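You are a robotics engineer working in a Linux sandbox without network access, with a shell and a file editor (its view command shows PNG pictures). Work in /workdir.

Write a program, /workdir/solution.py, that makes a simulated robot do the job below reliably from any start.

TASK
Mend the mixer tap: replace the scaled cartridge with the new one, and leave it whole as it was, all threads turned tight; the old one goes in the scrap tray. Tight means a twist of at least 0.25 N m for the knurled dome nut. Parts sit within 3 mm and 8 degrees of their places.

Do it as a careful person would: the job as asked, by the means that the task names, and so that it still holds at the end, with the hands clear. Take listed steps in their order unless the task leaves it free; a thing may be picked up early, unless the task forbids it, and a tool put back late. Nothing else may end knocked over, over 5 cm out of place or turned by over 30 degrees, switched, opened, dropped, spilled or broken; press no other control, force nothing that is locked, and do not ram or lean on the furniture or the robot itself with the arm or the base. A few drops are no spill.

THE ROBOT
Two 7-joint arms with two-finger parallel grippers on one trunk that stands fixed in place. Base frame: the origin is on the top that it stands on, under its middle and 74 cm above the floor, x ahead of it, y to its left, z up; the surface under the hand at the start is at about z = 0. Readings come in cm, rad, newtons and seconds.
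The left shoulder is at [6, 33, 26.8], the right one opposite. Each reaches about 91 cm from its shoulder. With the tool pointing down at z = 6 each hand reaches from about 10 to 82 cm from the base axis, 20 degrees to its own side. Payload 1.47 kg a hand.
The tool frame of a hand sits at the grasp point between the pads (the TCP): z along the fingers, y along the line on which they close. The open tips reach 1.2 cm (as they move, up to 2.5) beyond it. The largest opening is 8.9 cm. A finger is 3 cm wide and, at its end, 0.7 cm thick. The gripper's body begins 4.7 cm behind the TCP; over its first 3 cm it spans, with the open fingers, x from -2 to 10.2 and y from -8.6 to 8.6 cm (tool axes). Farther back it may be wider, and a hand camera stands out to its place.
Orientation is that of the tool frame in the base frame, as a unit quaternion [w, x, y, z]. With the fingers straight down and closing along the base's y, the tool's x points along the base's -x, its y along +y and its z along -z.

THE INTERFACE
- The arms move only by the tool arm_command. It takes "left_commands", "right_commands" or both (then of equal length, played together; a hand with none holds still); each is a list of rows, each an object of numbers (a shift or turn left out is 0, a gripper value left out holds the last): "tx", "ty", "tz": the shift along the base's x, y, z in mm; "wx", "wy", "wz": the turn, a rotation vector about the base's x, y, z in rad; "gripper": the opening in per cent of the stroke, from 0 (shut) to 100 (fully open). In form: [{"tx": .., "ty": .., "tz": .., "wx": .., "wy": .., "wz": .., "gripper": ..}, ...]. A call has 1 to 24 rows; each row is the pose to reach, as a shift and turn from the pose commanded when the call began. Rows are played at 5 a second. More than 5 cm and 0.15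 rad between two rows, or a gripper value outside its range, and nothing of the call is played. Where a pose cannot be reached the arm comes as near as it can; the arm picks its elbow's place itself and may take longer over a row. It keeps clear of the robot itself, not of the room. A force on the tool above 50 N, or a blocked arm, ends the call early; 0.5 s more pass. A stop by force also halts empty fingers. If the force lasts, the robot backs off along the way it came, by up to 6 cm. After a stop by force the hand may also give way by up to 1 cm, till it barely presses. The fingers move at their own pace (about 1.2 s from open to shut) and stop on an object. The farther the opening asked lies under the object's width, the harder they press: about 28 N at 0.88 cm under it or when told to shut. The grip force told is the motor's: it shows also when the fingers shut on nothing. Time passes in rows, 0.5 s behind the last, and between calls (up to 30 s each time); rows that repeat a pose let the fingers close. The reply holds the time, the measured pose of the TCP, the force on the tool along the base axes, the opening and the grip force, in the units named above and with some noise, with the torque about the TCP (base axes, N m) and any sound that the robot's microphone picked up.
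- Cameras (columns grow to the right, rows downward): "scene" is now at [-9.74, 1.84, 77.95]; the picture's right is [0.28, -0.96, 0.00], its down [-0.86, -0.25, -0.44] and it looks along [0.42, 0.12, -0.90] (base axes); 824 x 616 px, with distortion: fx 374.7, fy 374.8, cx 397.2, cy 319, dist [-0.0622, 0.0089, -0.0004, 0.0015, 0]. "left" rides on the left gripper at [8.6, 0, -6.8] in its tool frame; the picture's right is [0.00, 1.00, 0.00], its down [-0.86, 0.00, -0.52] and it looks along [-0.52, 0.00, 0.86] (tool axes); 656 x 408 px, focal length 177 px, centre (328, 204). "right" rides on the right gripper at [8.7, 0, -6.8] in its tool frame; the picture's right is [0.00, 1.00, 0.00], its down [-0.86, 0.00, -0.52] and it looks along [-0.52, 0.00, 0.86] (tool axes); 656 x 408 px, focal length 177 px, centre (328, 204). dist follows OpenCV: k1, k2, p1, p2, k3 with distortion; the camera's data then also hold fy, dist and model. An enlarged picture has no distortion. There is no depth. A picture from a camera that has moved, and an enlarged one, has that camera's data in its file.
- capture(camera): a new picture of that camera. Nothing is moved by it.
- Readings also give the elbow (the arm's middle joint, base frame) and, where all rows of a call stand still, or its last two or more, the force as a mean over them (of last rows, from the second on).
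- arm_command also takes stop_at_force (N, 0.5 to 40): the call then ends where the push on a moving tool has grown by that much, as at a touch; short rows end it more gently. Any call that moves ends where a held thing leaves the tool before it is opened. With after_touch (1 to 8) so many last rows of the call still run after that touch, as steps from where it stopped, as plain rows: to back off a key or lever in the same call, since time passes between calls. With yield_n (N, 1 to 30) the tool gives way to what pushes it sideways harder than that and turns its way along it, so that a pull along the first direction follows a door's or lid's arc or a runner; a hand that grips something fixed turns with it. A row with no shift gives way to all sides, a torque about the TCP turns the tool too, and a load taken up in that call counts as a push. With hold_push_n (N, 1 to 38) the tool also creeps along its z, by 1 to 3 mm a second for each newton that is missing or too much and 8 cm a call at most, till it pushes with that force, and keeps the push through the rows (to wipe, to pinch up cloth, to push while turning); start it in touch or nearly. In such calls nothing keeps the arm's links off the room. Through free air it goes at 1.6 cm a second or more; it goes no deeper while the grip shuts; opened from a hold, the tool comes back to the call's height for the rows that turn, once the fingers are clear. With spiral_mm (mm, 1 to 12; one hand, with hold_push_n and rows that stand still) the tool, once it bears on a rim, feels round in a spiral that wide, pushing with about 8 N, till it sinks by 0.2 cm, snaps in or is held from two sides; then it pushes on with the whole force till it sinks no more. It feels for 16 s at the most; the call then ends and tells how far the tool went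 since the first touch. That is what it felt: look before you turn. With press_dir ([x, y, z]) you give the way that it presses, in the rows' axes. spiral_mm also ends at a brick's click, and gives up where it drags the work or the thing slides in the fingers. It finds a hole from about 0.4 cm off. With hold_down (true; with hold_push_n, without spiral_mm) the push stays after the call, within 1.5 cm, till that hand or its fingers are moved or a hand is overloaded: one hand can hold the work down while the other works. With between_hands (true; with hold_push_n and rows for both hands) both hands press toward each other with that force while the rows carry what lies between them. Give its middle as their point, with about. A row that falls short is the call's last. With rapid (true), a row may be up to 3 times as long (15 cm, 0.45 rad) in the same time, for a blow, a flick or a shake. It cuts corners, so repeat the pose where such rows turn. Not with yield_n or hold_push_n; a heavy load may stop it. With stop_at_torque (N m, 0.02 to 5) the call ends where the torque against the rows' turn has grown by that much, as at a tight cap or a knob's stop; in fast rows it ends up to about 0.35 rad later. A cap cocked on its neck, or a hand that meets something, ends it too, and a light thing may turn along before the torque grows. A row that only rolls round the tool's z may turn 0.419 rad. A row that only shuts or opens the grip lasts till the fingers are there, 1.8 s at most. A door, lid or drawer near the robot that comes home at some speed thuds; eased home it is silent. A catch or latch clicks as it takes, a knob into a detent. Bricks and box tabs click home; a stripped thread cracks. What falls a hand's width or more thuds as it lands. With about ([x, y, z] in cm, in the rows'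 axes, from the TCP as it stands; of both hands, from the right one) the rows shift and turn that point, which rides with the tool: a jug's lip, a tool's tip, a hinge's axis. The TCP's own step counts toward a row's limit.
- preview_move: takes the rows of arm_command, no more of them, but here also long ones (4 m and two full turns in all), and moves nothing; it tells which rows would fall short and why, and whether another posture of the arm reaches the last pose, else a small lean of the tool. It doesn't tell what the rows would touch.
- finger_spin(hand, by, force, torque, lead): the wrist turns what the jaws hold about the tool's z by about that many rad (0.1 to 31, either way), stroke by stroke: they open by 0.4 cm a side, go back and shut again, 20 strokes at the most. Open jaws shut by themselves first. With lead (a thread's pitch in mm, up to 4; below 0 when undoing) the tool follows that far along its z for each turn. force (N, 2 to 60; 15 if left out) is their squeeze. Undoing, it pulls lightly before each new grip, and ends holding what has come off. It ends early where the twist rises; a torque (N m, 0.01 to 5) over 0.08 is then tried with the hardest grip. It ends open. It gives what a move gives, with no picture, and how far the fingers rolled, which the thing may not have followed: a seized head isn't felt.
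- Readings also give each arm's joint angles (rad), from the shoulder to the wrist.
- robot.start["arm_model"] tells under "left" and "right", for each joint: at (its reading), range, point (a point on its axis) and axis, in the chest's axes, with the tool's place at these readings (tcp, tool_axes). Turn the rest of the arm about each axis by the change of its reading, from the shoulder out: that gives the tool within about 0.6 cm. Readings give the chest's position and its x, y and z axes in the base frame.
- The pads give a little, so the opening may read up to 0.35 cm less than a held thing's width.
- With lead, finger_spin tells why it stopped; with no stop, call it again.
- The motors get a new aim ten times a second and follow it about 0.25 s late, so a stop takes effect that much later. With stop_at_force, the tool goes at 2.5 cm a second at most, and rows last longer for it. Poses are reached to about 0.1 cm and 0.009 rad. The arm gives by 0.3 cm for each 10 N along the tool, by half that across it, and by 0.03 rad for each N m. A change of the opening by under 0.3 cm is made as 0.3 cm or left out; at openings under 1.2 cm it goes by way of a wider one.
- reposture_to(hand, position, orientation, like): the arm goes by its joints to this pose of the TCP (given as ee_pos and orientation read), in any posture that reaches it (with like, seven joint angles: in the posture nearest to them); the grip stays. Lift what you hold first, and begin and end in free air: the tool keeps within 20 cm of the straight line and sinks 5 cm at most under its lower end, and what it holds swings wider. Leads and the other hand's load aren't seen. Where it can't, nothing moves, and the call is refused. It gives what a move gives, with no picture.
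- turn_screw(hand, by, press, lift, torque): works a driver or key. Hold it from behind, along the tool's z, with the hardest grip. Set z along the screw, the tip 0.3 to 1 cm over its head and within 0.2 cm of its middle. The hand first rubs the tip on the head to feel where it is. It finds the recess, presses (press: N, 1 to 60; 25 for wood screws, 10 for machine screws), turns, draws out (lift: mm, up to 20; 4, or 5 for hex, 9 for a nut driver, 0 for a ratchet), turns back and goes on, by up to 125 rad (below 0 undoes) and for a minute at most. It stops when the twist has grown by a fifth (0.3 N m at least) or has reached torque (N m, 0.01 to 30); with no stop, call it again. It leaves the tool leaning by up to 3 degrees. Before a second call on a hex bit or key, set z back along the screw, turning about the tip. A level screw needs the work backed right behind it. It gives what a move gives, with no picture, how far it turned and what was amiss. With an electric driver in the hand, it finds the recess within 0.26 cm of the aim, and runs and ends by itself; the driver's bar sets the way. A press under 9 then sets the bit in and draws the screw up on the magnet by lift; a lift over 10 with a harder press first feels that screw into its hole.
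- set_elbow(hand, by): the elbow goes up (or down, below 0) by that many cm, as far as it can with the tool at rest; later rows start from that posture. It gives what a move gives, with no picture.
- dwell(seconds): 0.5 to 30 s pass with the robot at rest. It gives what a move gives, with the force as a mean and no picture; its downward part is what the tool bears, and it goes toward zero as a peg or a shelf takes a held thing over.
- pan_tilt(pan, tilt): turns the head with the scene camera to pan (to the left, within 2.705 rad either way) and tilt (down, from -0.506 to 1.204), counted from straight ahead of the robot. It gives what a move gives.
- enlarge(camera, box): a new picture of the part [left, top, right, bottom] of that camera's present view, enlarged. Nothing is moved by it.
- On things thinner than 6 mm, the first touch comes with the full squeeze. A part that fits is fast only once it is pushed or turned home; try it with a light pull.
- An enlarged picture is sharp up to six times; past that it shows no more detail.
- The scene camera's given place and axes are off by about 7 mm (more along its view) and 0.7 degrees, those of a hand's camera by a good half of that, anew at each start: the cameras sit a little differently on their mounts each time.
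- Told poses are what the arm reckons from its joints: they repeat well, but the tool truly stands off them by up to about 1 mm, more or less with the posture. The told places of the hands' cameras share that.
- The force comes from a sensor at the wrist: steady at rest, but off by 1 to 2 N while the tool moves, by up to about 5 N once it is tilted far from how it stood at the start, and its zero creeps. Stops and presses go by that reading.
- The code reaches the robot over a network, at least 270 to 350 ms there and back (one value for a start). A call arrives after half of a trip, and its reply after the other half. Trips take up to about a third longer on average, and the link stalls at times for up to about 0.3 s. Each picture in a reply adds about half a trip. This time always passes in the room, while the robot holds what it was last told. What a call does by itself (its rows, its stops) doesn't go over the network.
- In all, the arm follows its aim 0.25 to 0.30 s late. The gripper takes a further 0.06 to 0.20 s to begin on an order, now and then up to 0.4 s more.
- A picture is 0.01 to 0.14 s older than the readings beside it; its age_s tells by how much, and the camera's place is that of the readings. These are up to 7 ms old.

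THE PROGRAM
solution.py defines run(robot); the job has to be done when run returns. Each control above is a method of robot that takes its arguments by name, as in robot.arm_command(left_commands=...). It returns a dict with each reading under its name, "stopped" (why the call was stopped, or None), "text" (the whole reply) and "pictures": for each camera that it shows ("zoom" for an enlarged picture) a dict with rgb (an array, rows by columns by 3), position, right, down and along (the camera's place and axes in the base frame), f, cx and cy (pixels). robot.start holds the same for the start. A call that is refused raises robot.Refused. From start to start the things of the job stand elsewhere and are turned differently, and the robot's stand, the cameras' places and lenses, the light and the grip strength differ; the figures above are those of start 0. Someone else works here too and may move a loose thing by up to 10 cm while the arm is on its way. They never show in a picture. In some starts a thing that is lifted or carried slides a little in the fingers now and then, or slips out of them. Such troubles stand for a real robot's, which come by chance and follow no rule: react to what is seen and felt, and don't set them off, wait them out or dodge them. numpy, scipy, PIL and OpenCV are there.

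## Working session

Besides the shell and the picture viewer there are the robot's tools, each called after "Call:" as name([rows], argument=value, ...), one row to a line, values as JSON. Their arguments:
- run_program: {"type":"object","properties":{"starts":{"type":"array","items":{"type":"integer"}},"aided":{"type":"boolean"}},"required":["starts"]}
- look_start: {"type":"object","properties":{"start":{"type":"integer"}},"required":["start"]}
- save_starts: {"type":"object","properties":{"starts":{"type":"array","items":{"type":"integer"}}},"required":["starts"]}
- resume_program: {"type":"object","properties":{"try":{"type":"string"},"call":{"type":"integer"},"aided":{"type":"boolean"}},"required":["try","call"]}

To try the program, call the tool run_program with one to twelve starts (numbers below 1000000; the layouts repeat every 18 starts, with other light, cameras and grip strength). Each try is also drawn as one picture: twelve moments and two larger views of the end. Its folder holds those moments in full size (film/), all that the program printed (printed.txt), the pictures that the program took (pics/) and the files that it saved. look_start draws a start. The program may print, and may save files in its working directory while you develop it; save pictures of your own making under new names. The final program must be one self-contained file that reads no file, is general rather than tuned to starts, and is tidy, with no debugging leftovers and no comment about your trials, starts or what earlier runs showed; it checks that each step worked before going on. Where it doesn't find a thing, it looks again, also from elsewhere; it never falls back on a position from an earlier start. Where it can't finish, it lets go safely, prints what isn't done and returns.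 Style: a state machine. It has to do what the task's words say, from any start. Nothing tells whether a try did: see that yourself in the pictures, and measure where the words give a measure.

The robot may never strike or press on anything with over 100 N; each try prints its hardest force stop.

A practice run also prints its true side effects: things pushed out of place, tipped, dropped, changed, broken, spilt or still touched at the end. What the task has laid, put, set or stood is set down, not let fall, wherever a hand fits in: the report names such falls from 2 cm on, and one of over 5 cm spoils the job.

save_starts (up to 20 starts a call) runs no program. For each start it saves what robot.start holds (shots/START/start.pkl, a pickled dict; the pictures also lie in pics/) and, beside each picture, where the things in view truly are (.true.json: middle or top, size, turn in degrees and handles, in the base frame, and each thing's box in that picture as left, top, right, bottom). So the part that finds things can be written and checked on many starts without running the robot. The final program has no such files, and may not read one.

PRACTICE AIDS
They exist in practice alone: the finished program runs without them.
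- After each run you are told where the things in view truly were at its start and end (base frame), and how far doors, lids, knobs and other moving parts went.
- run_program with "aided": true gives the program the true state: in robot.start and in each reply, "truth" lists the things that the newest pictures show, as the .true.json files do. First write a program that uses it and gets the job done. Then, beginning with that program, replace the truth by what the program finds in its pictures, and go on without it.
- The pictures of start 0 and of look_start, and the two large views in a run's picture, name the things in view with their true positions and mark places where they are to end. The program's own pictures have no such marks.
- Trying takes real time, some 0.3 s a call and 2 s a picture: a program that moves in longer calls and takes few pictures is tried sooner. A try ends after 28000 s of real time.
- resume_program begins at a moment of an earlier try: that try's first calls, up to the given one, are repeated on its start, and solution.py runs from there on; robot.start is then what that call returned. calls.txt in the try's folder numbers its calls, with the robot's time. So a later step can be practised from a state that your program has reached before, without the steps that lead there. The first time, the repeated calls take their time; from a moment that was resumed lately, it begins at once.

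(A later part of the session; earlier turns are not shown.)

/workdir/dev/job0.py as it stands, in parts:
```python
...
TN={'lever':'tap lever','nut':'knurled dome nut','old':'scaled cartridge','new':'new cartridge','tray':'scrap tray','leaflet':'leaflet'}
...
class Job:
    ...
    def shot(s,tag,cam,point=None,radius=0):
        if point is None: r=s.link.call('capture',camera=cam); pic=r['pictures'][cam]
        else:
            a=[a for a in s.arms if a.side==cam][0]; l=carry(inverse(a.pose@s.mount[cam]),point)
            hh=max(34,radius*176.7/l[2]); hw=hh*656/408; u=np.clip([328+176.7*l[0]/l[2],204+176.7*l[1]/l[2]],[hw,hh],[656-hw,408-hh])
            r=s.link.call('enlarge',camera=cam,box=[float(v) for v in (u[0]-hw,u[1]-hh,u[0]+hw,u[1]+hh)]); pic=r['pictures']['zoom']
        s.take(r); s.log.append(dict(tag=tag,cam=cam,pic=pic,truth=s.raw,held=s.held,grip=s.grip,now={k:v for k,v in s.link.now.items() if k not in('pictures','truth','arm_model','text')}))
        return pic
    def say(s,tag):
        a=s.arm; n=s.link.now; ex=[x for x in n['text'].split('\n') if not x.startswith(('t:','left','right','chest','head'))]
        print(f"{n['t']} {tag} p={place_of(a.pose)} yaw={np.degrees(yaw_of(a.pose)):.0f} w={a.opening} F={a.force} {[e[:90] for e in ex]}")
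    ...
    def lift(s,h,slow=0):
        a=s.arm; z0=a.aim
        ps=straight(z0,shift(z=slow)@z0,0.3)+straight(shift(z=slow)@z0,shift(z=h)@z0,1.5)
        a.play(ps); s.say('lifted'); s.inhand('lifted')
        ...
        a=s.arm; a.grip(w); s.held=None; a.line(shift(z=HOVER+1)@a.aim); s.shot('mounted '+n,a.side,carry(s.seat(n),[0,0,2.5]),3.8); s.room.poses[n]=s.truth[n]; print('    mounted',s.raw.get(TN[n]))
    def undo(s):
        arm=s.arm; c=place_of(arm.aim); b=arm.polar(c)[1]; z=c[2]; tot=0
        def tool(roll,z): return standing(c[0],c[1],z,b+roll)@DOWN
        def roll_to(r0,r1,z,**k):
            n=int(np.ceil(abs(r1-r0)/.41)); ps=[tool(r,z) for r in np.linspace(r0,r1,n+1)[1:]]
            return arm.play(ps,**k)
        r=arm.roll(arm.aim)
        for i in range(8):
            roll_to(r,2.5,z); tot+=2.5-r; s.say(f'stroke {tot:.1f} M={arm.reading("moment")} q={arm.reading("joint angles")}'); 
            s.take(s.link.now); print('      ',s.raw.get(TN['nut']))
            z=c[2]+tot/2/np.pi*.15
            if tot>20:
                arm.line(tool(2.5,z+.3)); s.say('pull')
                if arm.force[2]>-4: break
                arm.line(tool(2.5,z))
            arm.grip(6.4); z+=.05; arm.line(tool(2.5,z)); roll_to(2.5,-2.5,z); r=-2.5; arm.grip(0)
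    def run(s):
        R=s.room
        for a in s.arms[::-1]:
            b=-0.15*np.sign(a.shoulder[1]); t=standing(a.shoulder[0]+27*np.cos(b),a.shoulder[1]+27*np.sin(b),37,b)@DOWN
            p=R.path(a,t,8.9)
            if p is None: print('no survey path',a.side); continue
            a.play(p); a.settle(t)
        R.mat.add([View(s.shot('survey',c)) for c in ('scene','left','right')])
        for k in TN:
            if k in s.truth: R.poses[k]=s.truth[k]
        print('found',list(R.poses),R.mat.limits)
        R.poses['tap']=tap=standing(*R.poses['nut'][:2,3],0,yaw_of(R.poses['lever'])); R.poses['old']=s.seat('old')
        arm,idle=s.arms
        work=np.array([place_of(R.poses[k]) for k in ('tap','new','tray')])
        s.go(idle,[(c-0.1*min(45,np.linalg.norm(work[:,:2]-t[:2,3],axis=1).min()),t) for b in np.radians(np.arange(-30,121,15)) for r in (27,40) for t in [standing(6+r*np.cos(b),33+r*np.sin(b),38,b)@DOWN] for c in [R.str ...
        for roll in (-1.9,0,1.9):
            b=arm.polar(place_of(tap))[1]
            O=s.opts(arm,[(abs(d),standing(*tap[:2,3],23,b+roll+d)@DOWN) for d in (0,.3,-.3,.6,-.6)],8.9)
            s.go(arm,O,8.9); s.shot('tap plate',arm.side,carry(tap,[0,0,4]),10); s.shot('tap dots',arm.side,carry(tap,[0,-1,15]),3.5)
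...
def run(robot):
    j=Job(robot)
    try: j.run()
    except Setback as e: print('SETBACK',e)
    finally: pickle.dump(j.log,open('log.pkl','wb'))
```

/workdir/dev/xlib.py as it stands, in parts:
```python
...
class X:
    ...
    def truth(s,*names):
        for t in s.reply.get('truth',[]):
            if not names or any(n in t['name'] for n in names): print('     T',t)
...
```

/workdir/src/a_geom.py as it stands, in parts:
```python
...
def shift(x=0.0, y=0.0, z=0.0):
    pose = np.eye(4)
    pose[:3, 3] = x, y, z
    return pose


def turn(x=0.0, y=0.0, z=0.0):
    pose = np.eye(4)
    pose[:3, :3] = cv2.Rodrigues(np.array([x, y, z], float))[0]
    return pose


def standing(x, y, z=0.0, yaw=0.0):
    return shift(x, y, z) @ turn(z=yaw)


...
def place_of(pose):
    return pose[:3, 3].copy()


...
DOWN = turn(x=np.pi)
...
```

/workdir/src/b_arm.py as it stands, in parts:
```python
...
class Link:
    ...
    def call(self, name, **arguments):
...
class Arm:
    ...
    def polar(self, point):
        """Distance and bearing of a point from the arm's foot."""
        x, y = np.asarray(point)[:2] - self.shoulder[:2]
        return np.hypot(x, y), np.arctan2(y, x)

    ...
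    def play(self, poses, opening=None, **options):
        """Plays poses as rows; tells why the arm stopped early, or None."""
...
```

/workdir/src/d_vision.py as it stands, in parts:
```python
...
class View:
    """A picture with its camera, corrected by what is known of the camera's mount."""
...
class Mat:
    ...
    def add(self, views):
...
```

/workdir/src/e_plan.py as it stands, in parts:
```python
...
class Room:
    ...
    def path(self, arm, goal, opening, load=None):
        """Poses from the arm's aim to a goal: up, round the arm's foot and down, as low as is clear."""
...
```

Call:
run_program(starts=[3,14], aided=true)

```text
start 3: the program ran to its end; ended at 142 s after 79 calls; force stops 0; side effects: none; picture: runs/011_start3/film.png
truly, at the start (base frame, cm): new cartridge middle [15.7, 23.6, 3.3], turned -70.0 degrees; knurled dome nut middle [23.0, 15.0, 10.9], turned 0.0 degrees; tap lever middle [23.0, 11.5, 14.1], turned 0.0 degrees; scrap top [29.2, -13.9, 0.4], turned -87.0 degrees; leaflet middle [53.1, 4.7, 13.3], turned -69.0 degrees; scrap tray middle [29.2, -13.9, 1.5], turned -87.0 degrees
truly, at the end (base frame, cm): new cartridge middle [15.7, 23.6, 3.3], turned -70.0 degrees; knurled dome nut middle [23.0, 15.0, 11.4], turned -146.0 degrees; tap lever middle [25.6, 31.1, 1.7], turned -90.0 degrees; scaled cartridge middle [23.0, 15.0, 11.0], turned 0.0 degrees; scrap top [29.2, -13.9, 0.4], turned -87.0 degrees; leaflet middle [53.1, 4.7, 13.3], turned -69.0 degrees; scrap tray middle [29.2, -13.9, 1.5], turned -87.0 degrees
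, 'size': [3.8, 10.7, 3.4], 'yaw': -90.0, 'tilt': 0, 'foot_top_z': [0.0, 3.4]}
87.8 gripped nut p=[22.98 15.01 12.21] yaw=60 w=5.28 F=[0.  0.5 0.5] []
    inhand gripped nut d(tool) [-0.    0.02  0.04] tilt 0 dyaw 0 w 5.28  
90.4 stroke 2.7 M=[ 0.14  0.07 -0.04] q=[ 0.84  0.28  0.41  2.03 -0.14  0.86 -2.4 ] p=[23.01 15.   12.26] yaw=-146 w=5.28 F=[ 0.5 -1.2  3.2] []
       {'name': 'knurled dome nut', 'centre': [23.0, 15.0, 11.0], 'size': [5.2, 5.2, 2.6], 'yaw': 154.0, 'tilt': 0, 'foot_top_z': [9.7, 12.3]}
102.6 stroke 7.7 M=[-0.02 -0.05 -0.07] q=[ 0.83  0.28  0.42  2.03 -0.15  0.86 -2.4 ] p=[22.98 14.99 12.39] yaw=-146 w=5.28 F=[ 0.  -0.9  2.9] []
       {'name': 'knurled dome nut', 'centre': [23.0, 15.0, 11.1], 'size': [5.2, 5.2, 2.6], 'yaw': 81.0, 'tilt': 0, 'foot_top_z': [9.8, 12.4]}
113.8 stroke 12.7 M=[-0.04  0.01 -0.04] q=[ 0.82  0.28  0.43  2.04 -0.15  0.86 -2.4 ] p=[23.   15.02 12.53] yaw=-146 w=5.24 F=[ 0.4 -1.   2.9] []
       {'name': 'knurled dome nut', 'centre': [23.0, 15.0, 11.2], 'size': [5.2, 5.2, 2.6], 'yaw': 7.0, 'tilt': 0, 'foot_top_z': [9.9, 12.5]}
125.1 stroke 17.7 M=[-0.06  0.04 -0.05] q=[ 0.82  0.27  0.44  2.03 -0.15  0.86 -2.39] p=[22.95 14.98 12.68] yaw=-146 w=5.28 F=[-0.3 -1.4  5. ] []
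       {'name': 'knurled dome nut', 'centre': [23.0, 15.0, 11.3], 'size': [5.2, 5.2, 2.6], 'yaw': -66.0, 'tilt': 0, 'foot_top_z': [10.0, 12.6]}
136.9 stroke 22.7 M=[-0.04  0.01 -0.03] q=[ 0.82  0.27  0.44  2.03 -0.15  0.86 -2.4 ] p=[23.03 15.01 12.74] yaw=-146 w=5.28 F=[ 0.4 -0.9  2.5] []
       {'name': 'knurled dome nut', 'centre': [23.0, 15.0, 11.4], 'size': [5.2, 5.2, 2.6], 'yaw': -139.0, 'tilt': 0, 'foot_top_z': [10.1, 12.7]}
137.9 pull p=[23.03 15.01 12.74] yaw=-146 w=5.28 F=[ 1.5  2.3 -3.6] []
    inhand undone nut d(tool) [ 0.04 -0.    0.07] tilt 0 dyaw 67 w 5.28  
140.4 lifted p=[23.01 15.   17.82] yaw=-146 w=0.6 F=[ 0.2  0.2 -0.3] ['stopped in row 7 (right hand): the held thing left the tool; the commanded pose is now the']
    inhand lifted nut d(tool) [0.   0.02 5.15] tilt 0 dyaw 60 w 0.6 SLID {'name': 'knurled dome nut', 'centre': [23.0, 15.0, 11.4], 'size': [5.2, 5.2, 2.6], 'yaw': -146.0, 'tilt': 0, 'foot_top_z': [10.1, 12.7]}
140.4 LOST p=[23.01 15.   17.82] yaw=-146 w=0.6 F=[ 0.2  0.2 -0.3] ['stopped in row 7 (right hand): the held thing left the tool; the commanded pose is now the']
{'name': 'knurled dome nut', 'centre': [23.0, 15.0, 11.4], 'size': [5.2, 5.2, 2.6], 'yaw': -146.0, 'tilt': 0, 'foot_top_z': [10.1, 12.7]}
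SETBACK lost

start 14: the program ran to its end; ended at 137 s after 77 calls; force stops 2, the hardest at 60 N; side effects: mx nut is still touched; picture: runs/011_start14/film.png
truly, at the start (base frame, cm): new cartridge middle [18.5, -40.4, 3.3], turned 101.0 degrees; knurled dome nut middle [26.9, -15.5, 10.9], turned 45.0 degrees; tap lever middle [29.3, -18.0, 14.1], turned 45.0 degrees; scrap top [44.7, -34.5, 0.4], turned -51.0 degrees; leaflet middle [49.5, -8.0, 13.3], turned -38.0 degrees
truly, at the end (base frame, cm): new cartridge middle [18.5, -40.4, 3.3], turned 101.0 degrees; knurled dome nut middle [26.9, -15.5, 11.4], turned -111.0 degrees; tap lever middle [16.6, 0.2, 1.7], turned -45.0 degrees; scaled cartridge middle [26.9, -15.5, 11.0], turned 45.0 degrees; scrap top [44.7, -34.5, 0.4], turned -51.0 degrees; leaflet middle [49.5, -8.0, 13.3], turned -38.0 degrees; scrap tray middle [44.7, -34.5, 1.5], turned -51.0 degrees
.1  0.4] []
    inhand gripped nut d(tool) [ 0.   -0.    0.01] tilt 0 dyaw 0 w 5.19  
81.3 stroke 2.4 M=[-0.01  0.09 -0.03] q=[ 1.14 -0.6  -0.48  2.85 -0.35  0.87 -2.23] p=[ 26.8  -15.56  12.24] yaw=-177 w=5.19 F=[-4.8 -2.5  5.7] []
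       {'name': 'knurled dome nut', 'centre': [26.9, -15.5, 11.0], 'size': [5.2, 5.2, 2.6], 'yaw': -176.0, 'tilt': 0, 'foot_top_z': [9.7, 12.3]}
93.5 stroke 7.4 M=[-0.03  0.09 -0.04] q=[ 1.13 -0.6  -0.47  2.85 -0.34  0.87 -2.24] p=[ 26.88 -15.56  12.34] yaw=-177 w=5.28 F=[-3.2 -3.8  5.6] []
       {'name': 'knurled dome nut', 'centre': [26.9, -15.5, 11.1], 'size': [5.2, 5.2, 2.6], 'yaw': 111.0, 'tilt': 0, 'foot_top_z': [9.8, 12.4]}
105.7 stroke 12.4 M=[-0.08  0.09  0.01] q=[ 1.13 -0.61 -0.47  2.85 -0.34  0.88 -2.24] p=[ 26.91 -15.55  12.53] yaw=-176 w=5.28 F=[-2.5 -3.3  4.7] []
       {'name': 'knurled dome nut', 'centre': [26.9, -15.5, 11.2], 'size': [5.2, 5.2, 2.6], 'yaw': 38.0, 'tilt': 0, 'foot_top_z': [9.9, 12.5]}
118.0 stroke 17.4 M=[-0.01  0.07 -0.01] q=[ 1.14 -0.61 -0.47  2.85 -0.35  0.89 -2.24] p=[ 26.9  -15.56  12.65] yaw=-177 w=5.28 F=[-2.6 -2.8  5. ] []
       {'name': 'knurled dome nut', 'centre': [26.9, -15.5, 11.3], 'size': [5.2, 5.2, 2.6], 'yaw': -35.0, 'tilt': 0, 'foot_top_z': [10.0, 12.6]}
130.6 stroke 22.4 M=[ 0.11  0.04 -0.05] q=[ 1.13 -0.61 -0.47  2.85 -0.34  0.89 -2.24] p=[ 26.89 -15.55  12.77] yaw=-177 w=5.25 F=[-3.2 -3.5  5.5] []
       {'name': 'knurled dome nut', 'centre': [26.9, -15.5, 11.4], 'size': [5.2, 5.2, 2.6], 'yaw': -108.0, 'tilt': 0, 'foot_top_z': [10.1, 12.7]}
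131.7 pull p=[ 26.89 -15.55  12.77] yaw=-177 w=5.25 F=[-0.7 -4.2 -2.1] []
    inhand undone nut d(tool) [-0.01  0.05  0.1 ] tilt 0 dyaw 68 w 5.25  
134.1 lifted p=[ 26.73 -15.55  13.31] yaw=-177 w=5.25 F=[-0.5 -3.9 -0.5] ['stops so far: 1, the hardest at 59 N', 'stopped in row 5 (right hand): the force on the tool passed its limit at 59 N (the reading']
    inhand lifted nut d(tool) [-0.18  0.07  0.64] tilt 0 dyaw 66 w 5.25 SLID {'name': 'knurled dome nut', 'centre': [26.9, -15.5, 11.4], 'size': [5.2, 5.2, 2.6], 'yaw': -111.0, 'tilt': 0, 'foot_top_z': [10.1, 12.7]}
136.9 STOPPED p=[ 26.72 -15.55  13.28] yaw=-177 w=5.25 F=[ 1.4  0.3 -1.8] ['stops so far: 2, the hardest at 60 N', 'stopped in row 3 (right hand): the force on the tool passed its limit at 60 N (the reading']
SETBACK stopped in row 3 (right hand): the force on the tool passed its limit at 60 N (the readings are from after the stop); the commanded pose is now the measured one
```

```bash
cd /workdir; ls -l --time-style=full-iso runs/011_start3/printed.txt runs/011_start14/printed.txt runs/011_start3/pics/000_scene.png runs/011_start14/pics/000_scene.png runs/011_start3/log.pkl
python3 - <<'E'
s=open('dev/job0.py').read()
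a=s.index("    def undo(s):"); b=s.index("    def run(s):")
s=s[:a]+"""    def undo(s):
        arm=s.arm
        for i in range(5):
            r=s.link.call('finger_spin',hand=arm.side,by=-31,force=40,lead=-1.5); arm.aim=arm.pose; s.say('spin')
            if 'come off' in r['text']: break
"""+s[b:]
s=s.replace("""        for k in TN:
            if k in s.truth: R.poses[k]=s.truth[k]
""","""        for a in s.arms:
            if all(k in s.truth for k in ('new','tray','leaflet')): break
            for d in (1.6,-1.6):
                t=turn(z=d); t=shift(*place_of(a.aim))@standing(0,0,0,a.polar(place_of(a.aim))[1]+d)@DOWN
                p=R.path(a,t,8.9)
                if p: a.play(p); R.mat.add([View(s.shot('survey2',a.side))])
        for k in TN:
            if k in s.truth: R.poses[k]=s.truth[k]
""")
open('dev/job0.py','w').write(s)
E
cat src/a_geom.py src/b_arm.py src/c_parts.py src/d_vision.py src/e_plan.py dev/job0.py > solution.py; python3 -c "import solution"
```

```text
-rw-r--r-- 1 agent agent   637227 1970-01-01 00:00:00.000000000 +0000 runs/011_start14/pics/000_scene.png
-rw-r--r-- 1 agent agent     3405 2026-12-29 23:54:22.687099316 +0000 runs/011_start14/printed.txt
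-rw-r--r-- 1 agent agent 17540355 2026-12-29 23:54:15.227630018 +0000 runs/011_start3/log.pkl
-rw-r--r-- 1 agent agent   638080 1970-01-01 00:00:00.000000000 +0000 runs/011_start3/pics/000_scene.png
-rw-r--r-- 1 agent agent     3214 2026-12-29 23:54:15.219630017 +0000 runs/011_start3/printed.txt
```

Call:
run_program(starts=[3,14], aided=true)

```text
start 3: the program ran to its end; ended at 409 s after 74 calls; force stops 0; side effects: mx nut is still touched; picture: runs/012_start3/film.png
truly, at the start (base frame, cm): new cartridge middle [15.7, 23.6, 3.3], turned -70.0 degrees; knurled dome nut middle [23.0, 15.0, 10.9], turned 0.0 degrees; tap lever middle [23.0, 11.5, 14.1], turned 0.0 degrees; scrap top [29.2, -13.9, 0.4], turned -87.0 degrees; leaflet middle [53.1, 4.7, 13.3], turned -69.0 degrees; scrap tray middle [29.2, -13.9, 1.5], turned -87.0 degrees
truly, at the end (base frame, cm): new cartridge middle [15.7, 23.6, 3.3], turned -70.0 degrees; knurled dome nut middle [23.0, 15.0, 11.5], turned -131.0 degrees; tap lever middle [25.7, 31.1, 1.7], turned -90.0 degrees; scaled cartridge middle [23.0, 15.0, 11.0], turned 0.0 degrees; scrap top [29.2, -13.9, 0.4], turned -87.0 degrees; leaflet middle [53.1, 4.7, 13.3], turned -69.0 degrees; scrap tray middle [29.2, -13.9, 1.5], turned -87.0 degrees
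['heard: pop']
    inhand lifted lever d(tool) [0.06 0.02 0.02] tilt 0 dyaw 0 w 3.8  
    inhand carried lever d(tool) [ 0.17 -0.01  0.  ] tilt 0 dyaw 0 w 3.8  
73.9 down p=[29.03 31.08  2.7 ] yaw=0 w=3.8 F=[0.3 0.4 0. ] ['stopped in row 7 (right hand): the force on the tool changed by as much as was asked; the ']
    put lever [29. 31.  0.] {'name': 'tap lever', 'centre': [25.7, 31.1, 1.7], 'size': [3.8, 10.7, 3.4], 'yaw': -90.0, 'tilt': 0, 'foot_top_z': [0.0, 3.4]}
87.4 gripped nut p=[22.95 15.   12.21] yaw=60 w=5.28 F=[0.  0.3 0.3] []
    inhand gripped nut d(tool) [0.03 0.04 0.04] tilt 0 dyaw 0 w 5.28  
155.3 spin p=[22.99 15.01 12.72] yaw=-100 w=6.64 F=[0.1 0.3 0.2] ['fingers rolled: -16.057', 'strokes: 6']
219.4 spin p=[22.99 15.02 13.12] yaw=-100 w=6.72 F=[0.4 0.2 0.3] ['fingers rolled: -12.566', 'strokes: 5']
266.5 spin p=[22.89 15.19 13.29] yaw=123 w=6.64 F=[0.  0.3 0.3] ['fingers rolled: -3.229', 'strokes: 5', 'stopped: it turns too hard, or the strokes slip, at about 0.76 N m']
303.7 spin p=[23.09 14.85 13.67] yaw=126 w=6.72 F=[0.2 0.2 0.1] ['fingers rolled: -2.513', 'strokes: 5', 'stopped: it turns too hard, or the strokes slip, at about 0.89 N m']
384.5 spin p=[23.01 15.07 13.96] yaw=107 w=6.64 F=[0.4 0.5 0.3] ['fingers rolled: -10.21', 'strokes: 9']
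    inhand undone nut d(tool) [ 0.   -0.04  1.2 ] tilt 0 dyaw -177 w 6.64 SLID {'name': 'knurled dome nut', 'centre': [23.0, 15.0, 11.5], 'size': [5.2, 5.2, 2.6], 'yaw': -130.0, 'tilt': 0, 'foot_top_z': [10.2, 12.8]}
387.1 lifted p=[22.93 15.08 19.48] yaw=107 w=6.64 F=[0.2 0.2 0.2] []
    inhand lifted nut d(tool) [0.07 0.01 6.72] tilt 0 dyaw -177 w 6.64 SLID {'name': 'knurled dome nut', 'centre': [23.0, 15.0, 11.5], 'size': [5.2, 5.2, 2.6], 'yaw': -130.0, 'tilt': 0, 'foot_top_z': [10.2, 12.8]}
    inhand carried nut d(tool) [  9.24 -15.94  -6.67] tilt 0 dyaw -141 w 6.64 SLID {'name': 'knurled dome nut', 'centre': [23.0, 15.0, 11.5], 'size': [5.2, 5.2, 2.6], 'yaw': -130.0, 'tilt': 0, 'foot_top_z': [10.2, 12.8]}
397.7 down p=[34.99  1.02  1.96] yaw=71 w=6.64 F=[-0.1  0.4  1.2] ['stopped in row 7 (right hand): the force on the tool changed by as much as was asked; the ']
    put nut [35.  1.  0.] {'name': 'knurled dome nut', 'centre': [23.0, 15.0, 11.5], 'size': [5.2, 5.2, 2.6], 'yaw': -130.0, 'tilt': 0, 'foot_top_z': [10.2, 12.8]}
408.9 bump p=[23.02 15.02 15.22] yaw=90 w=2.8 F=[0.4 0.1 1.4] ['stopped in row 5 (right hand): the force on the tool changed by as much as was asked; the ']
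SETBACK bump

start 14: the program crashed; ended at 340 s after 105 calls; force stops 0; side effects: none; picture: runs/012_start14/film.png
truly, at the start (base frame, cm): new cartridge middle [18.5, -40.4, 3.3], turned 101.0 degrees; knurled dome nut middle [26.9, -15.5, 10.9], turned 45.0 degrees; tap lever middle [29.3, -18.0, 14.1], turned 45.0 degrees; scrap top [44.7, -34.5, 0.4], turned -51.0 degrees; leaflet middle [49.5, -8.0, 13.3], turned -38.0 degrees
truly, at the end (base frame, cm): new cartridge middle [20.8, -33.5, 3.3], turned 45.0 degrees; knurled dome nut middle [24.9, 12.5, 1.3], turned -140.0 degrees; tap lever middle [16.6, 0.1, 1.7], turned -45.0 degrees; scaled cartridge middle [44.8, -34.5, 3.7], turned -120.0 degrees; scrap top [44.7, -34.5, 0.4], turned -51.0 degrees; scrap tray middle [44.7, -34.5, 1.5], turned -51.0 degrees; leaflet middle [49.5, -8.0, 13.3], turned -38.0 degrees
centre': [24.9, 12.5, 1.3], 'size': [5.2, 5.2, 2.6], 'yaw': -140.0, 'tilt': 0, 'foot_top_z': [0.0, 2.6]}
295.7 gripped old p=[ 26.89 -15.54  14.64] yaw=135 w=0.99 F=[-1.3 -1.   0. ] []
    inhand gripped old d(tool) [ 0.02  0.02 -0.01] tilt 0 dyaw 0 w 0.99  
298.9 lifted p=[ 26.93 -15.5   19.7 ] yaw=135 w=0.99 F=[-0.1  0.3 -0.6] []
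    inhand lifted old d(tool) [ 0.02 -0.03  0.05] tilt 0 dyaw 0 w 0.99  
    inhand carried old d(tool) [ 0.06 -0.05 -0.04] tilt 0 dyaw 0 w 0.99  
311.6 down p=[ 44.75 -34.49   7.32] yaw=-30 w=0.99 F=[-0.2  0.2  0.4] ['stopped in row 6 (right hand): the force on the tool changed by as much as was asked; the ']
    put old [ 44.7 -34.5   0.4] {'name': 'scaled cartridge', 'centre': [44.8, -34.5, 3.7], 'size': [4.0, 3.5, 6.5], 'yaw': -120.0, 'tilt': 0, 'foot_top_z': [0.4, 6.9]}
    tray now {'name': 'scrap tray', 'centre': [44.7, -34.5, 1.5], 'size': [13.0, 11.0, 3.0], 'yaw': -51.0, 'tilt': 0, 'foot_top_z': [0.0, 3.0]}
RELOCATE
323.5 gripped new p=[ 19.26 -40.29   7.2 ] yaw=11 w=0.99 F=[0.9 0.2 1.6] []
    inhand gripped new d(tool) [-0.04  0.04  0.09] tilt 0 dyaw 0 w 0.99  
325.4 lifted p=[ 19.21 -40.25  10.13] yaw=11 w=0.99 F=[ 0.2  0.4 -1.2] []
    inhand lifted new d(tool) [0.03 0.01 0.08] tilt 0 dyaw 0 w 0.99  
    inhand carried new d(tool) [-0.02  0.01  0.04] tilt 0 dyaw 0 w 0.99  
335.2 down p=[ 21.44 -34.07   7.2 ] yaw=-45 w=0.99 F=[-0.2  0.4  0.4] ['stopped in row 5 (right hand): the force on the tool changed by as much as was asked; the ']
    put new [ 20.9 -33.5   0. ] {'name': 'new cartridge', 'centre': [20.8, -33.5, 3.3], 'size': [4.0, 3.5, 6.5], 'yaw': 45.0, 'tilt': 0, 'foot_top_z': [0.0, 6.5]}
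339.8 lifted p=[ 23.3  -35.85  13.9 ] yaw=-45 w=2.79 F=[ 0.2  0.5 -0.4] []
Traceback (most recent call last):
  File "solution.py", line 702, in run
    try: j.run()
         ~~~~~^^
  File "solution.py", line 684, in run
    s.lift(3); t=s.over(4.2)
    ~~~~~~^^^
  File "solution.py", line 622, in lift
    a.play(ps); s.say('lifted'); s.inhand('lifted')
                                 ~~~~~~~~^^^^^^^^^^
  File "solution.py", line 614, in inhand
    s.shot(tag+' '+n,s.arm.side,carry(P,[0,0,1.5 if n in('lever','nut') else 3.2]),3.8)
           ~~~~~~~^~
TypeError: can only concatenate str (not "NoneType") to str
```

```bash
cd /workdir && ls && ls src dev runs && wc -l src/*.py dev/job0.py
```

```text
dev
pics
runs
shots
solution.py
src
start0
dev:
cal009.npy
g1.py
g2.py
g3.py
g4.py
job0.py
m.png
mont.py
sheet_left_0.png
sheet_left_1.png
sheet_left_2.png
sheet_right_0.png
sheet_right_1.png
sheet_right_2.png
sheet_scene_0.png
sheet_scene_1.png
sheet_scene_2.png
t1.py
tab.py
x1.py
x2.py
x3.py
x4.py
x5.py
x6.py
xlib.py

runs:
002_start1
003_start17
004_start3
005_start3
006_start3
007_start3
008_start3
009_start3
010_start3
011_start14
011_start3
012_start14
012_start3

src:
a_geom.py
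b_arm.py
c_parts.py
d_vision.py
e_plan.py
  125 src/a_geom.py
  179 src/b_arm.py
   36 src/c_parts.py
   86 src/d_vision.py
  118 src/e_plan.py
  160 dev/job0.py
  704 total
```

```bash
cd /workdir && cat src/a_geom.py src/b_arm.py
```

```text
"""Replace the cartridge of a mixer tap.

Lengths are in cm, angles in rad, forces in N. A pose is a 4 x 4 matrix in the
base frame. The origin of a part lies on its axis, at its foot; the spout of the
tap and the handle of the lever point along their -y.
"""
import itertools

import cv2
import numpy as np
from scipy import ndimage
from scipy.optimize import least_squares
from scipy.spatial import ConvexHull
from scipy.spatial.transform import Rotation


class Setback(Exception):
    """A step did not work out; the job takes stock and tries again."""


# ---------------------------------------------------------------- poses

def shift(x=0.0, y=0.0, z=0.0):
    pose = np.eye(4)
    pose[:3, 3] = x, y, z
    return pose


def turn(x=0.0, y=0.0, z=0.0):
    pose = np.eye(4)
    pose[:3, :3] = cv2.Rodrigues(np.array([x, y, z], float))[0]
    return pose


def standing(x, y, z=0.0, yaw=0.0):
    return shift(x, y, z) @ turn(z=yaw)


def inverse(pose):
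    return np.linalg.inv(pose)


def carry(pose, points):
    return np.asarray(points, float) @ pose[:3, :3].T + pose[:3, 3]


def place_of(pose):
    return pose[:3, 3].copy()


def rotvec_of(pose):
    return Rotation.from_matrix(pose[:3, :3]).as_rotvec()


def yaw_of(pose):
    return np.arctan2(pose[1, 0], pose[0, 0])


def tilt_of(pose):
    return np.arccos(np.clip(pose[2, 2], -1.0, 1.0))


def apart(a, b):
    """Distance and angle between two poses."""
    return np.linalg.norm(a[:3, 3] - b[:3, 3]), np.linalg.norm(rotvec_of(inverse(a) @ b))


def blend(a, b, share):
    pose = turn(*share * rotvec_of(b @ inverse(a))) @ a
    pose[:3, 3] = a[:3, 3] + share * (b[:3, 3] - a[:3, 3])
    return pose


def wrapped(angle, period=2 * np.pi):
    return (angle + period / 2) % period - period / 2


def unit(vectors):
    return vectors / np.maximum(np.linalg.norm(vectors, axis=-1, keepdims=True), 1e-9)


DOWN = turn(x=np.pi)


# ---------------------------------------------------------------- shapes

class Solid:
    """The convex hull of some points."""

    def __init__(self, points):
        self.corners = np.array(points, float)
        bounds = np.c_[np.r_[np.eye(3), -np.eye(3)], np.r_[-self.corners.max(0), self.corners.min(0)]]
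        planes = np.unique(np.round(np.r_[ConvexHull(self.corners).equations, bounds], 5), axis=0)
        self.normals, self.offsets = planes[:, :3], planes[:, 3]

    def distance(self, points):
        """A lower bound of the distance from the surface; below 0 inside."""
        return (points @ self.normals.T + self.offsets).max(-1)

    def entry(self, eye, points, skin=0.0):
        """The share of the way from the eye to each point at which the solid begins, else inf."""
        outside = self.normals @ eye + self.offsets + skin
        rate = (points - eye) @ self.normals.T
        share = -outside / np.where(np.abs(rate) < 1e-9, 1e-9, rate)
        enters = np.where(rate <= -1e-9, share, 0.0).max(1)
        leaves = np.where(rate > -1e-9, share, np.inf).min(1)
        return np.where(enters < leaves, enters, np.inf)


def circle(radius, z=0.0, count=32):
    angles = np.arange(count) * 2 * np.pi / count
    return np.c_[radius * np.cos(angles), radius * np.sin(angles), np.full(count, z)]


def lathe(*profile):
    return Solid(np.vstack([circle(radius, z) for radius, z in profile]))


def block(xs, ys, zs):
    return Solid(list(itertools.product(xs, ys, zs)))


def beam(*sections):
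    """A bar along y; each section is (y, half width, bottom, top)."""
    return Solid([(x, y, z) for y, half, bottom, top in sections for x in (-half, half) for z in (bottom, top)])


# ---------------------------------------------------------------- arms

STROKE = 8.9
ROLL_LIMIT = 2.75
ROWS_PER_CALL = 20


def tip_reach(opening):
    """How far the finger tips stand beyond the TCP: they swing forward as they shut."""
    return np.sqrt(5.47 ** 2 - (3.5 - (STROKE - opening) / 2) ** 2) - 3.0


def finger_balls(opening):
    """The two fingers with their links as balls (x, y, z, radius) in the tool frame."""
    one = [(x * half, out, -back, radius)
           for half, out, back, radius in ((0.6, 0.35, 0.4, 0.4), (0.8, 0.4, 1.1, 0.45), (1.0, 0.4, 1.8, 0.45),
                                           (1.0, 0.6, 2.6, 0.65), (0.8, 0.9, 3.5, 0.9), (0.7, 1.2, 4.7, 1.1),
                                           (0.5, 2.6, 6.1, 1.5))
           for x in (-1, 0, 1)]
    one = np.array(one) + [0, opening / 2, tip_reach(opening), 0]
    return np.r_[one, one * [1, -1, 1, 1]]


PALM_BALLS = np.array([
    (0, -3.2, -7, 2.5), (0, 0, -7, 2.5), (0, 3.2, -7, 2.5), (0, -2.4, -11, 3.9), (0, 2.4, -11, 3.9),
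    (0, -5.8, -14.5, 1.9), (0, 5.8, -14.5, 1.9), (0, 0, -15, 4.5), (0, 0, -20, 4.6), (0, 0, -25, 5.6),
    (8.7, 0, -6.9, 2.3), (6.7, 0, -9, 1.4), (4.8, 0, -11, 1.4), (-4.4, 0, -10.5, 3.0)])


def moved_balls(pose, balls):
    return np.c_[carry(pose, balls[:, :3]), balls[:, 3]]


class Link:
    """Passes calls to the robot and keeps the newest readings."""

    def __init__(self, robot):
        self.robot = robot
        self.now = robot.start

    def call(self, name, **arguments):
        try:
            reply = getattr(self.robot, name)(**arguments)
        except self.robot.Refused as refusal:
            raise Setback(f"{name} was refused: {refusal}") from refusal
        if "left_ee_pos" in reply:
            self.now = reply
        return reply


class Arm:
    """One arm: its readings, its kinematics and its moves."""

    def __init__(self, link, side):
        self.link, self.side = link, side
        model = link.now["arm_model"][side]
        chest = np.array(link.now["chest position"])
        self.rest = np.array(model["at"])
        self.limits = np.array(model["range"])
        self.axes = unit(np.array(model["axis"]))
        self.pivots = np.array(model["point"]) + chest
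        self.rest_tool = self.pose
        self.shoulder = self.pivots[0]
        self.sense = np.sign(self.axes[0, 2])
        self.aim = self.pose

    def reading(self, name):
        return np.array(self.link.now[f"{self.side}_{name}"], float)

    @property
    def pose(self):
        pose = shift(*self.reading("ee_pos"))
        pose[:3, :3] = Rotation.from_quat(np.roll(self.reading("orientation"), -1)).as_matrix()
        return pose

    @property
    def opening(self):
        return float(self.reading("grip_width"))

    @property
    def force(self):
        return self.reading("ft_force")

    def polar(self, point):
        """Distance and bearing of a point from the arm's foot."""
        x, y = np.asarray(point)[:2] - self.shoulder[:2]
        return np.hypot(x, y), np.arctan2(y, x)

    def roll(self, tool):
        """The wrist's roll from its middle, where the camera faces away from the arm's foot."""
        return wrapped(yaw_of(tool) - self.polar(tool[:3, 3] - 25 * tool[:3, 2])[1])

    def forward(self, joints):
        """The tool's pose and each joint's axis and pivot at these joint angles."""
        chain, axes, pivots = np.eye(4), [], []
        for axis, pivot, angle in zip(self.axes, self.pivots, joints - self.rest):
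            axes.append(chain[:3, :3] @ axis)
            pivots.append(carry(chain, pivot))
            chain = chain @ shift(*pivot) @ turn(*axis * angle) @ shift(*-pivot)
        return chain @ self.rest_tool, np.array(axes), np.array(pivots)

    def posture(self, tool):
        """The joint angles with the elbow on top that reach a pose, or None."""
        upper, fore, bend, kink = 29.77, 35.12, 0.177, 0.223
        wrist = tool[:3, 3] - 24.7 * tool[:3, 2]
        reach, bearing = self.polar(wrist)
        out, up = reach - 7.6, wrist[2] - self.shoulder[2]
        span = np.clip(np.hypot(out, up), 12.0, 64.0)
        lift = np.arctan2(out, up) - bend - np.arccos((upper ** 2 + span ** 2 - fore ** 2) / (2 * upper * span))
        elbow = np.pi + bend + kink - np.arccos((upper ** 2 + fore ** 2 - span ** 2) / (2 * upper * fore))
        joints = np.array([self.sense * bearing, lift, 0, elbow, 0, np.pi - lift - elbow, -self.sense * self.roll(tool)])
        free = [0, 1, 3, 4, 5, 6]
        for _ in range(20):
            pose, axes, pivots = self.forward(joints)
            miss = np.r_[tool[:3, 3] - pose[:3, 3], 20 * rotvec_of(tool @ inverse(pose))]
            if np.linalg.norm(miss) < 0.03:
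                inside = (joints > self.limits[:, 0] + 0.05) & (joints < self.limits[:, 1] - 0.05)
                return joints if inside.all() and abs(joints[6]) < ROLL_LIMIT and joints[3] > 0.7 else None
            rates = np.c_[np.cross(axes, pose[:3, 3] - pivots), 20 * axes][free]
            step = np.linalg.solve(rates @ rates.T + 0.3 * np.eye(6), rates @ miss)
            joints[free] += step / max(1.0, np.abs(step).max() / 0.4)
        return None

    def link_balls(self, joints):
        """The forearm and the upper arm as balls."""
        pivots = self.forward(joints)[2]
        return np.r_[np.c_[np.linspace(pivots[4], pivots[3], 6), np.linspace(5.5, 7.0, 6)],
                     np.c_[np.linspace(pivots[2], pivots[1], 5), np.full(5, 7.5)]]

    def rows(self, poses, opening=None):
        rows, turned = [], np.zeros(3)
        for pose in poses:
            short = rotvec_of(pose @ inverse(self.aim))
            turned = min((short + laps * 2 * np.pi * unit(short) for laps in (0, -1, 1)),
                         key=lambda way: np.linalg.norm(way - turned))
            step = np.r_[10 * (pose[:3, 3] - self.aim[:3, 3]), turned]
            rows.append(dict(zip(("tx", "ty", "tz", "wx", "wy", "wz"), step.tolist())))
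            if opening is not None:
                rows[-1]["gripper"] = float(np.clip(100 * opening / STROKE, 0, 100))
        return {f"{self.side}_commands": rows}

    def can_follow(self, poses):
        """Asks the robot whether it can go through these poses without meeting itself."""
        chosen = np.unique(np.linspace(0, len(poses) - 1, 24).round().astype(int))
        reply = self.link.call("preview_move", **self.rows([poses[i] for i in chosen]))
        self.verdict = reply["text"]
        return "fall short" not in reply["text"]

    def play(self, poses, opening=None, **options):
        """Plays poses as rows; tells why the arm stopped early, or None."""
        for first in range(0, len(poses), ROWS_PER_CALL):
            batch = poses[first:first + ROWS_PER_CALL]
            reply = self.link.call("arm_command", **self.rows(batch, opening), **options)
            if reply["stopped"] or "hold_push_n" in options:
                self.aim = self.pose
                return reply["stopped"]
            self.aim = batch[-1]
        return None

    def line(self, goal, step=3.0, opening=None, **options):
        """Moves the tool straight to a pose; tells why it stopped early, or None."""
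        distance, angle = apart(self.aim, goal)
        count = int(max(1, np.ceil(distance / step), np.ceil(angle / 0.13)))
        return self.play([blend(self.aim, goal, (i + 1) / count) for i in range(count)], opening, **options)

    def grip(self, opening):
        self.play([self.aim], opening)

    def settle(self, tool):
        """Takes the usual posture at a pose close by."""
        joints = self.posture(tool)
        if joints is None or np.abs(joints - self.reading("joint angles")).max() < 0.08:
            return
        quaternion = np.roll(Rotation.from_matrix(tool[:3, :3]).as_quat(), 1)
        self.link.call("reposture_to", hand=self.side, position=tool[:3, 3].tolist(),
                       orientation=quaternion.tolist(), like=joints.tolist())
        self.aim = tool if apart(self.pose, tool)[0] < 0.3 else self.pose
```

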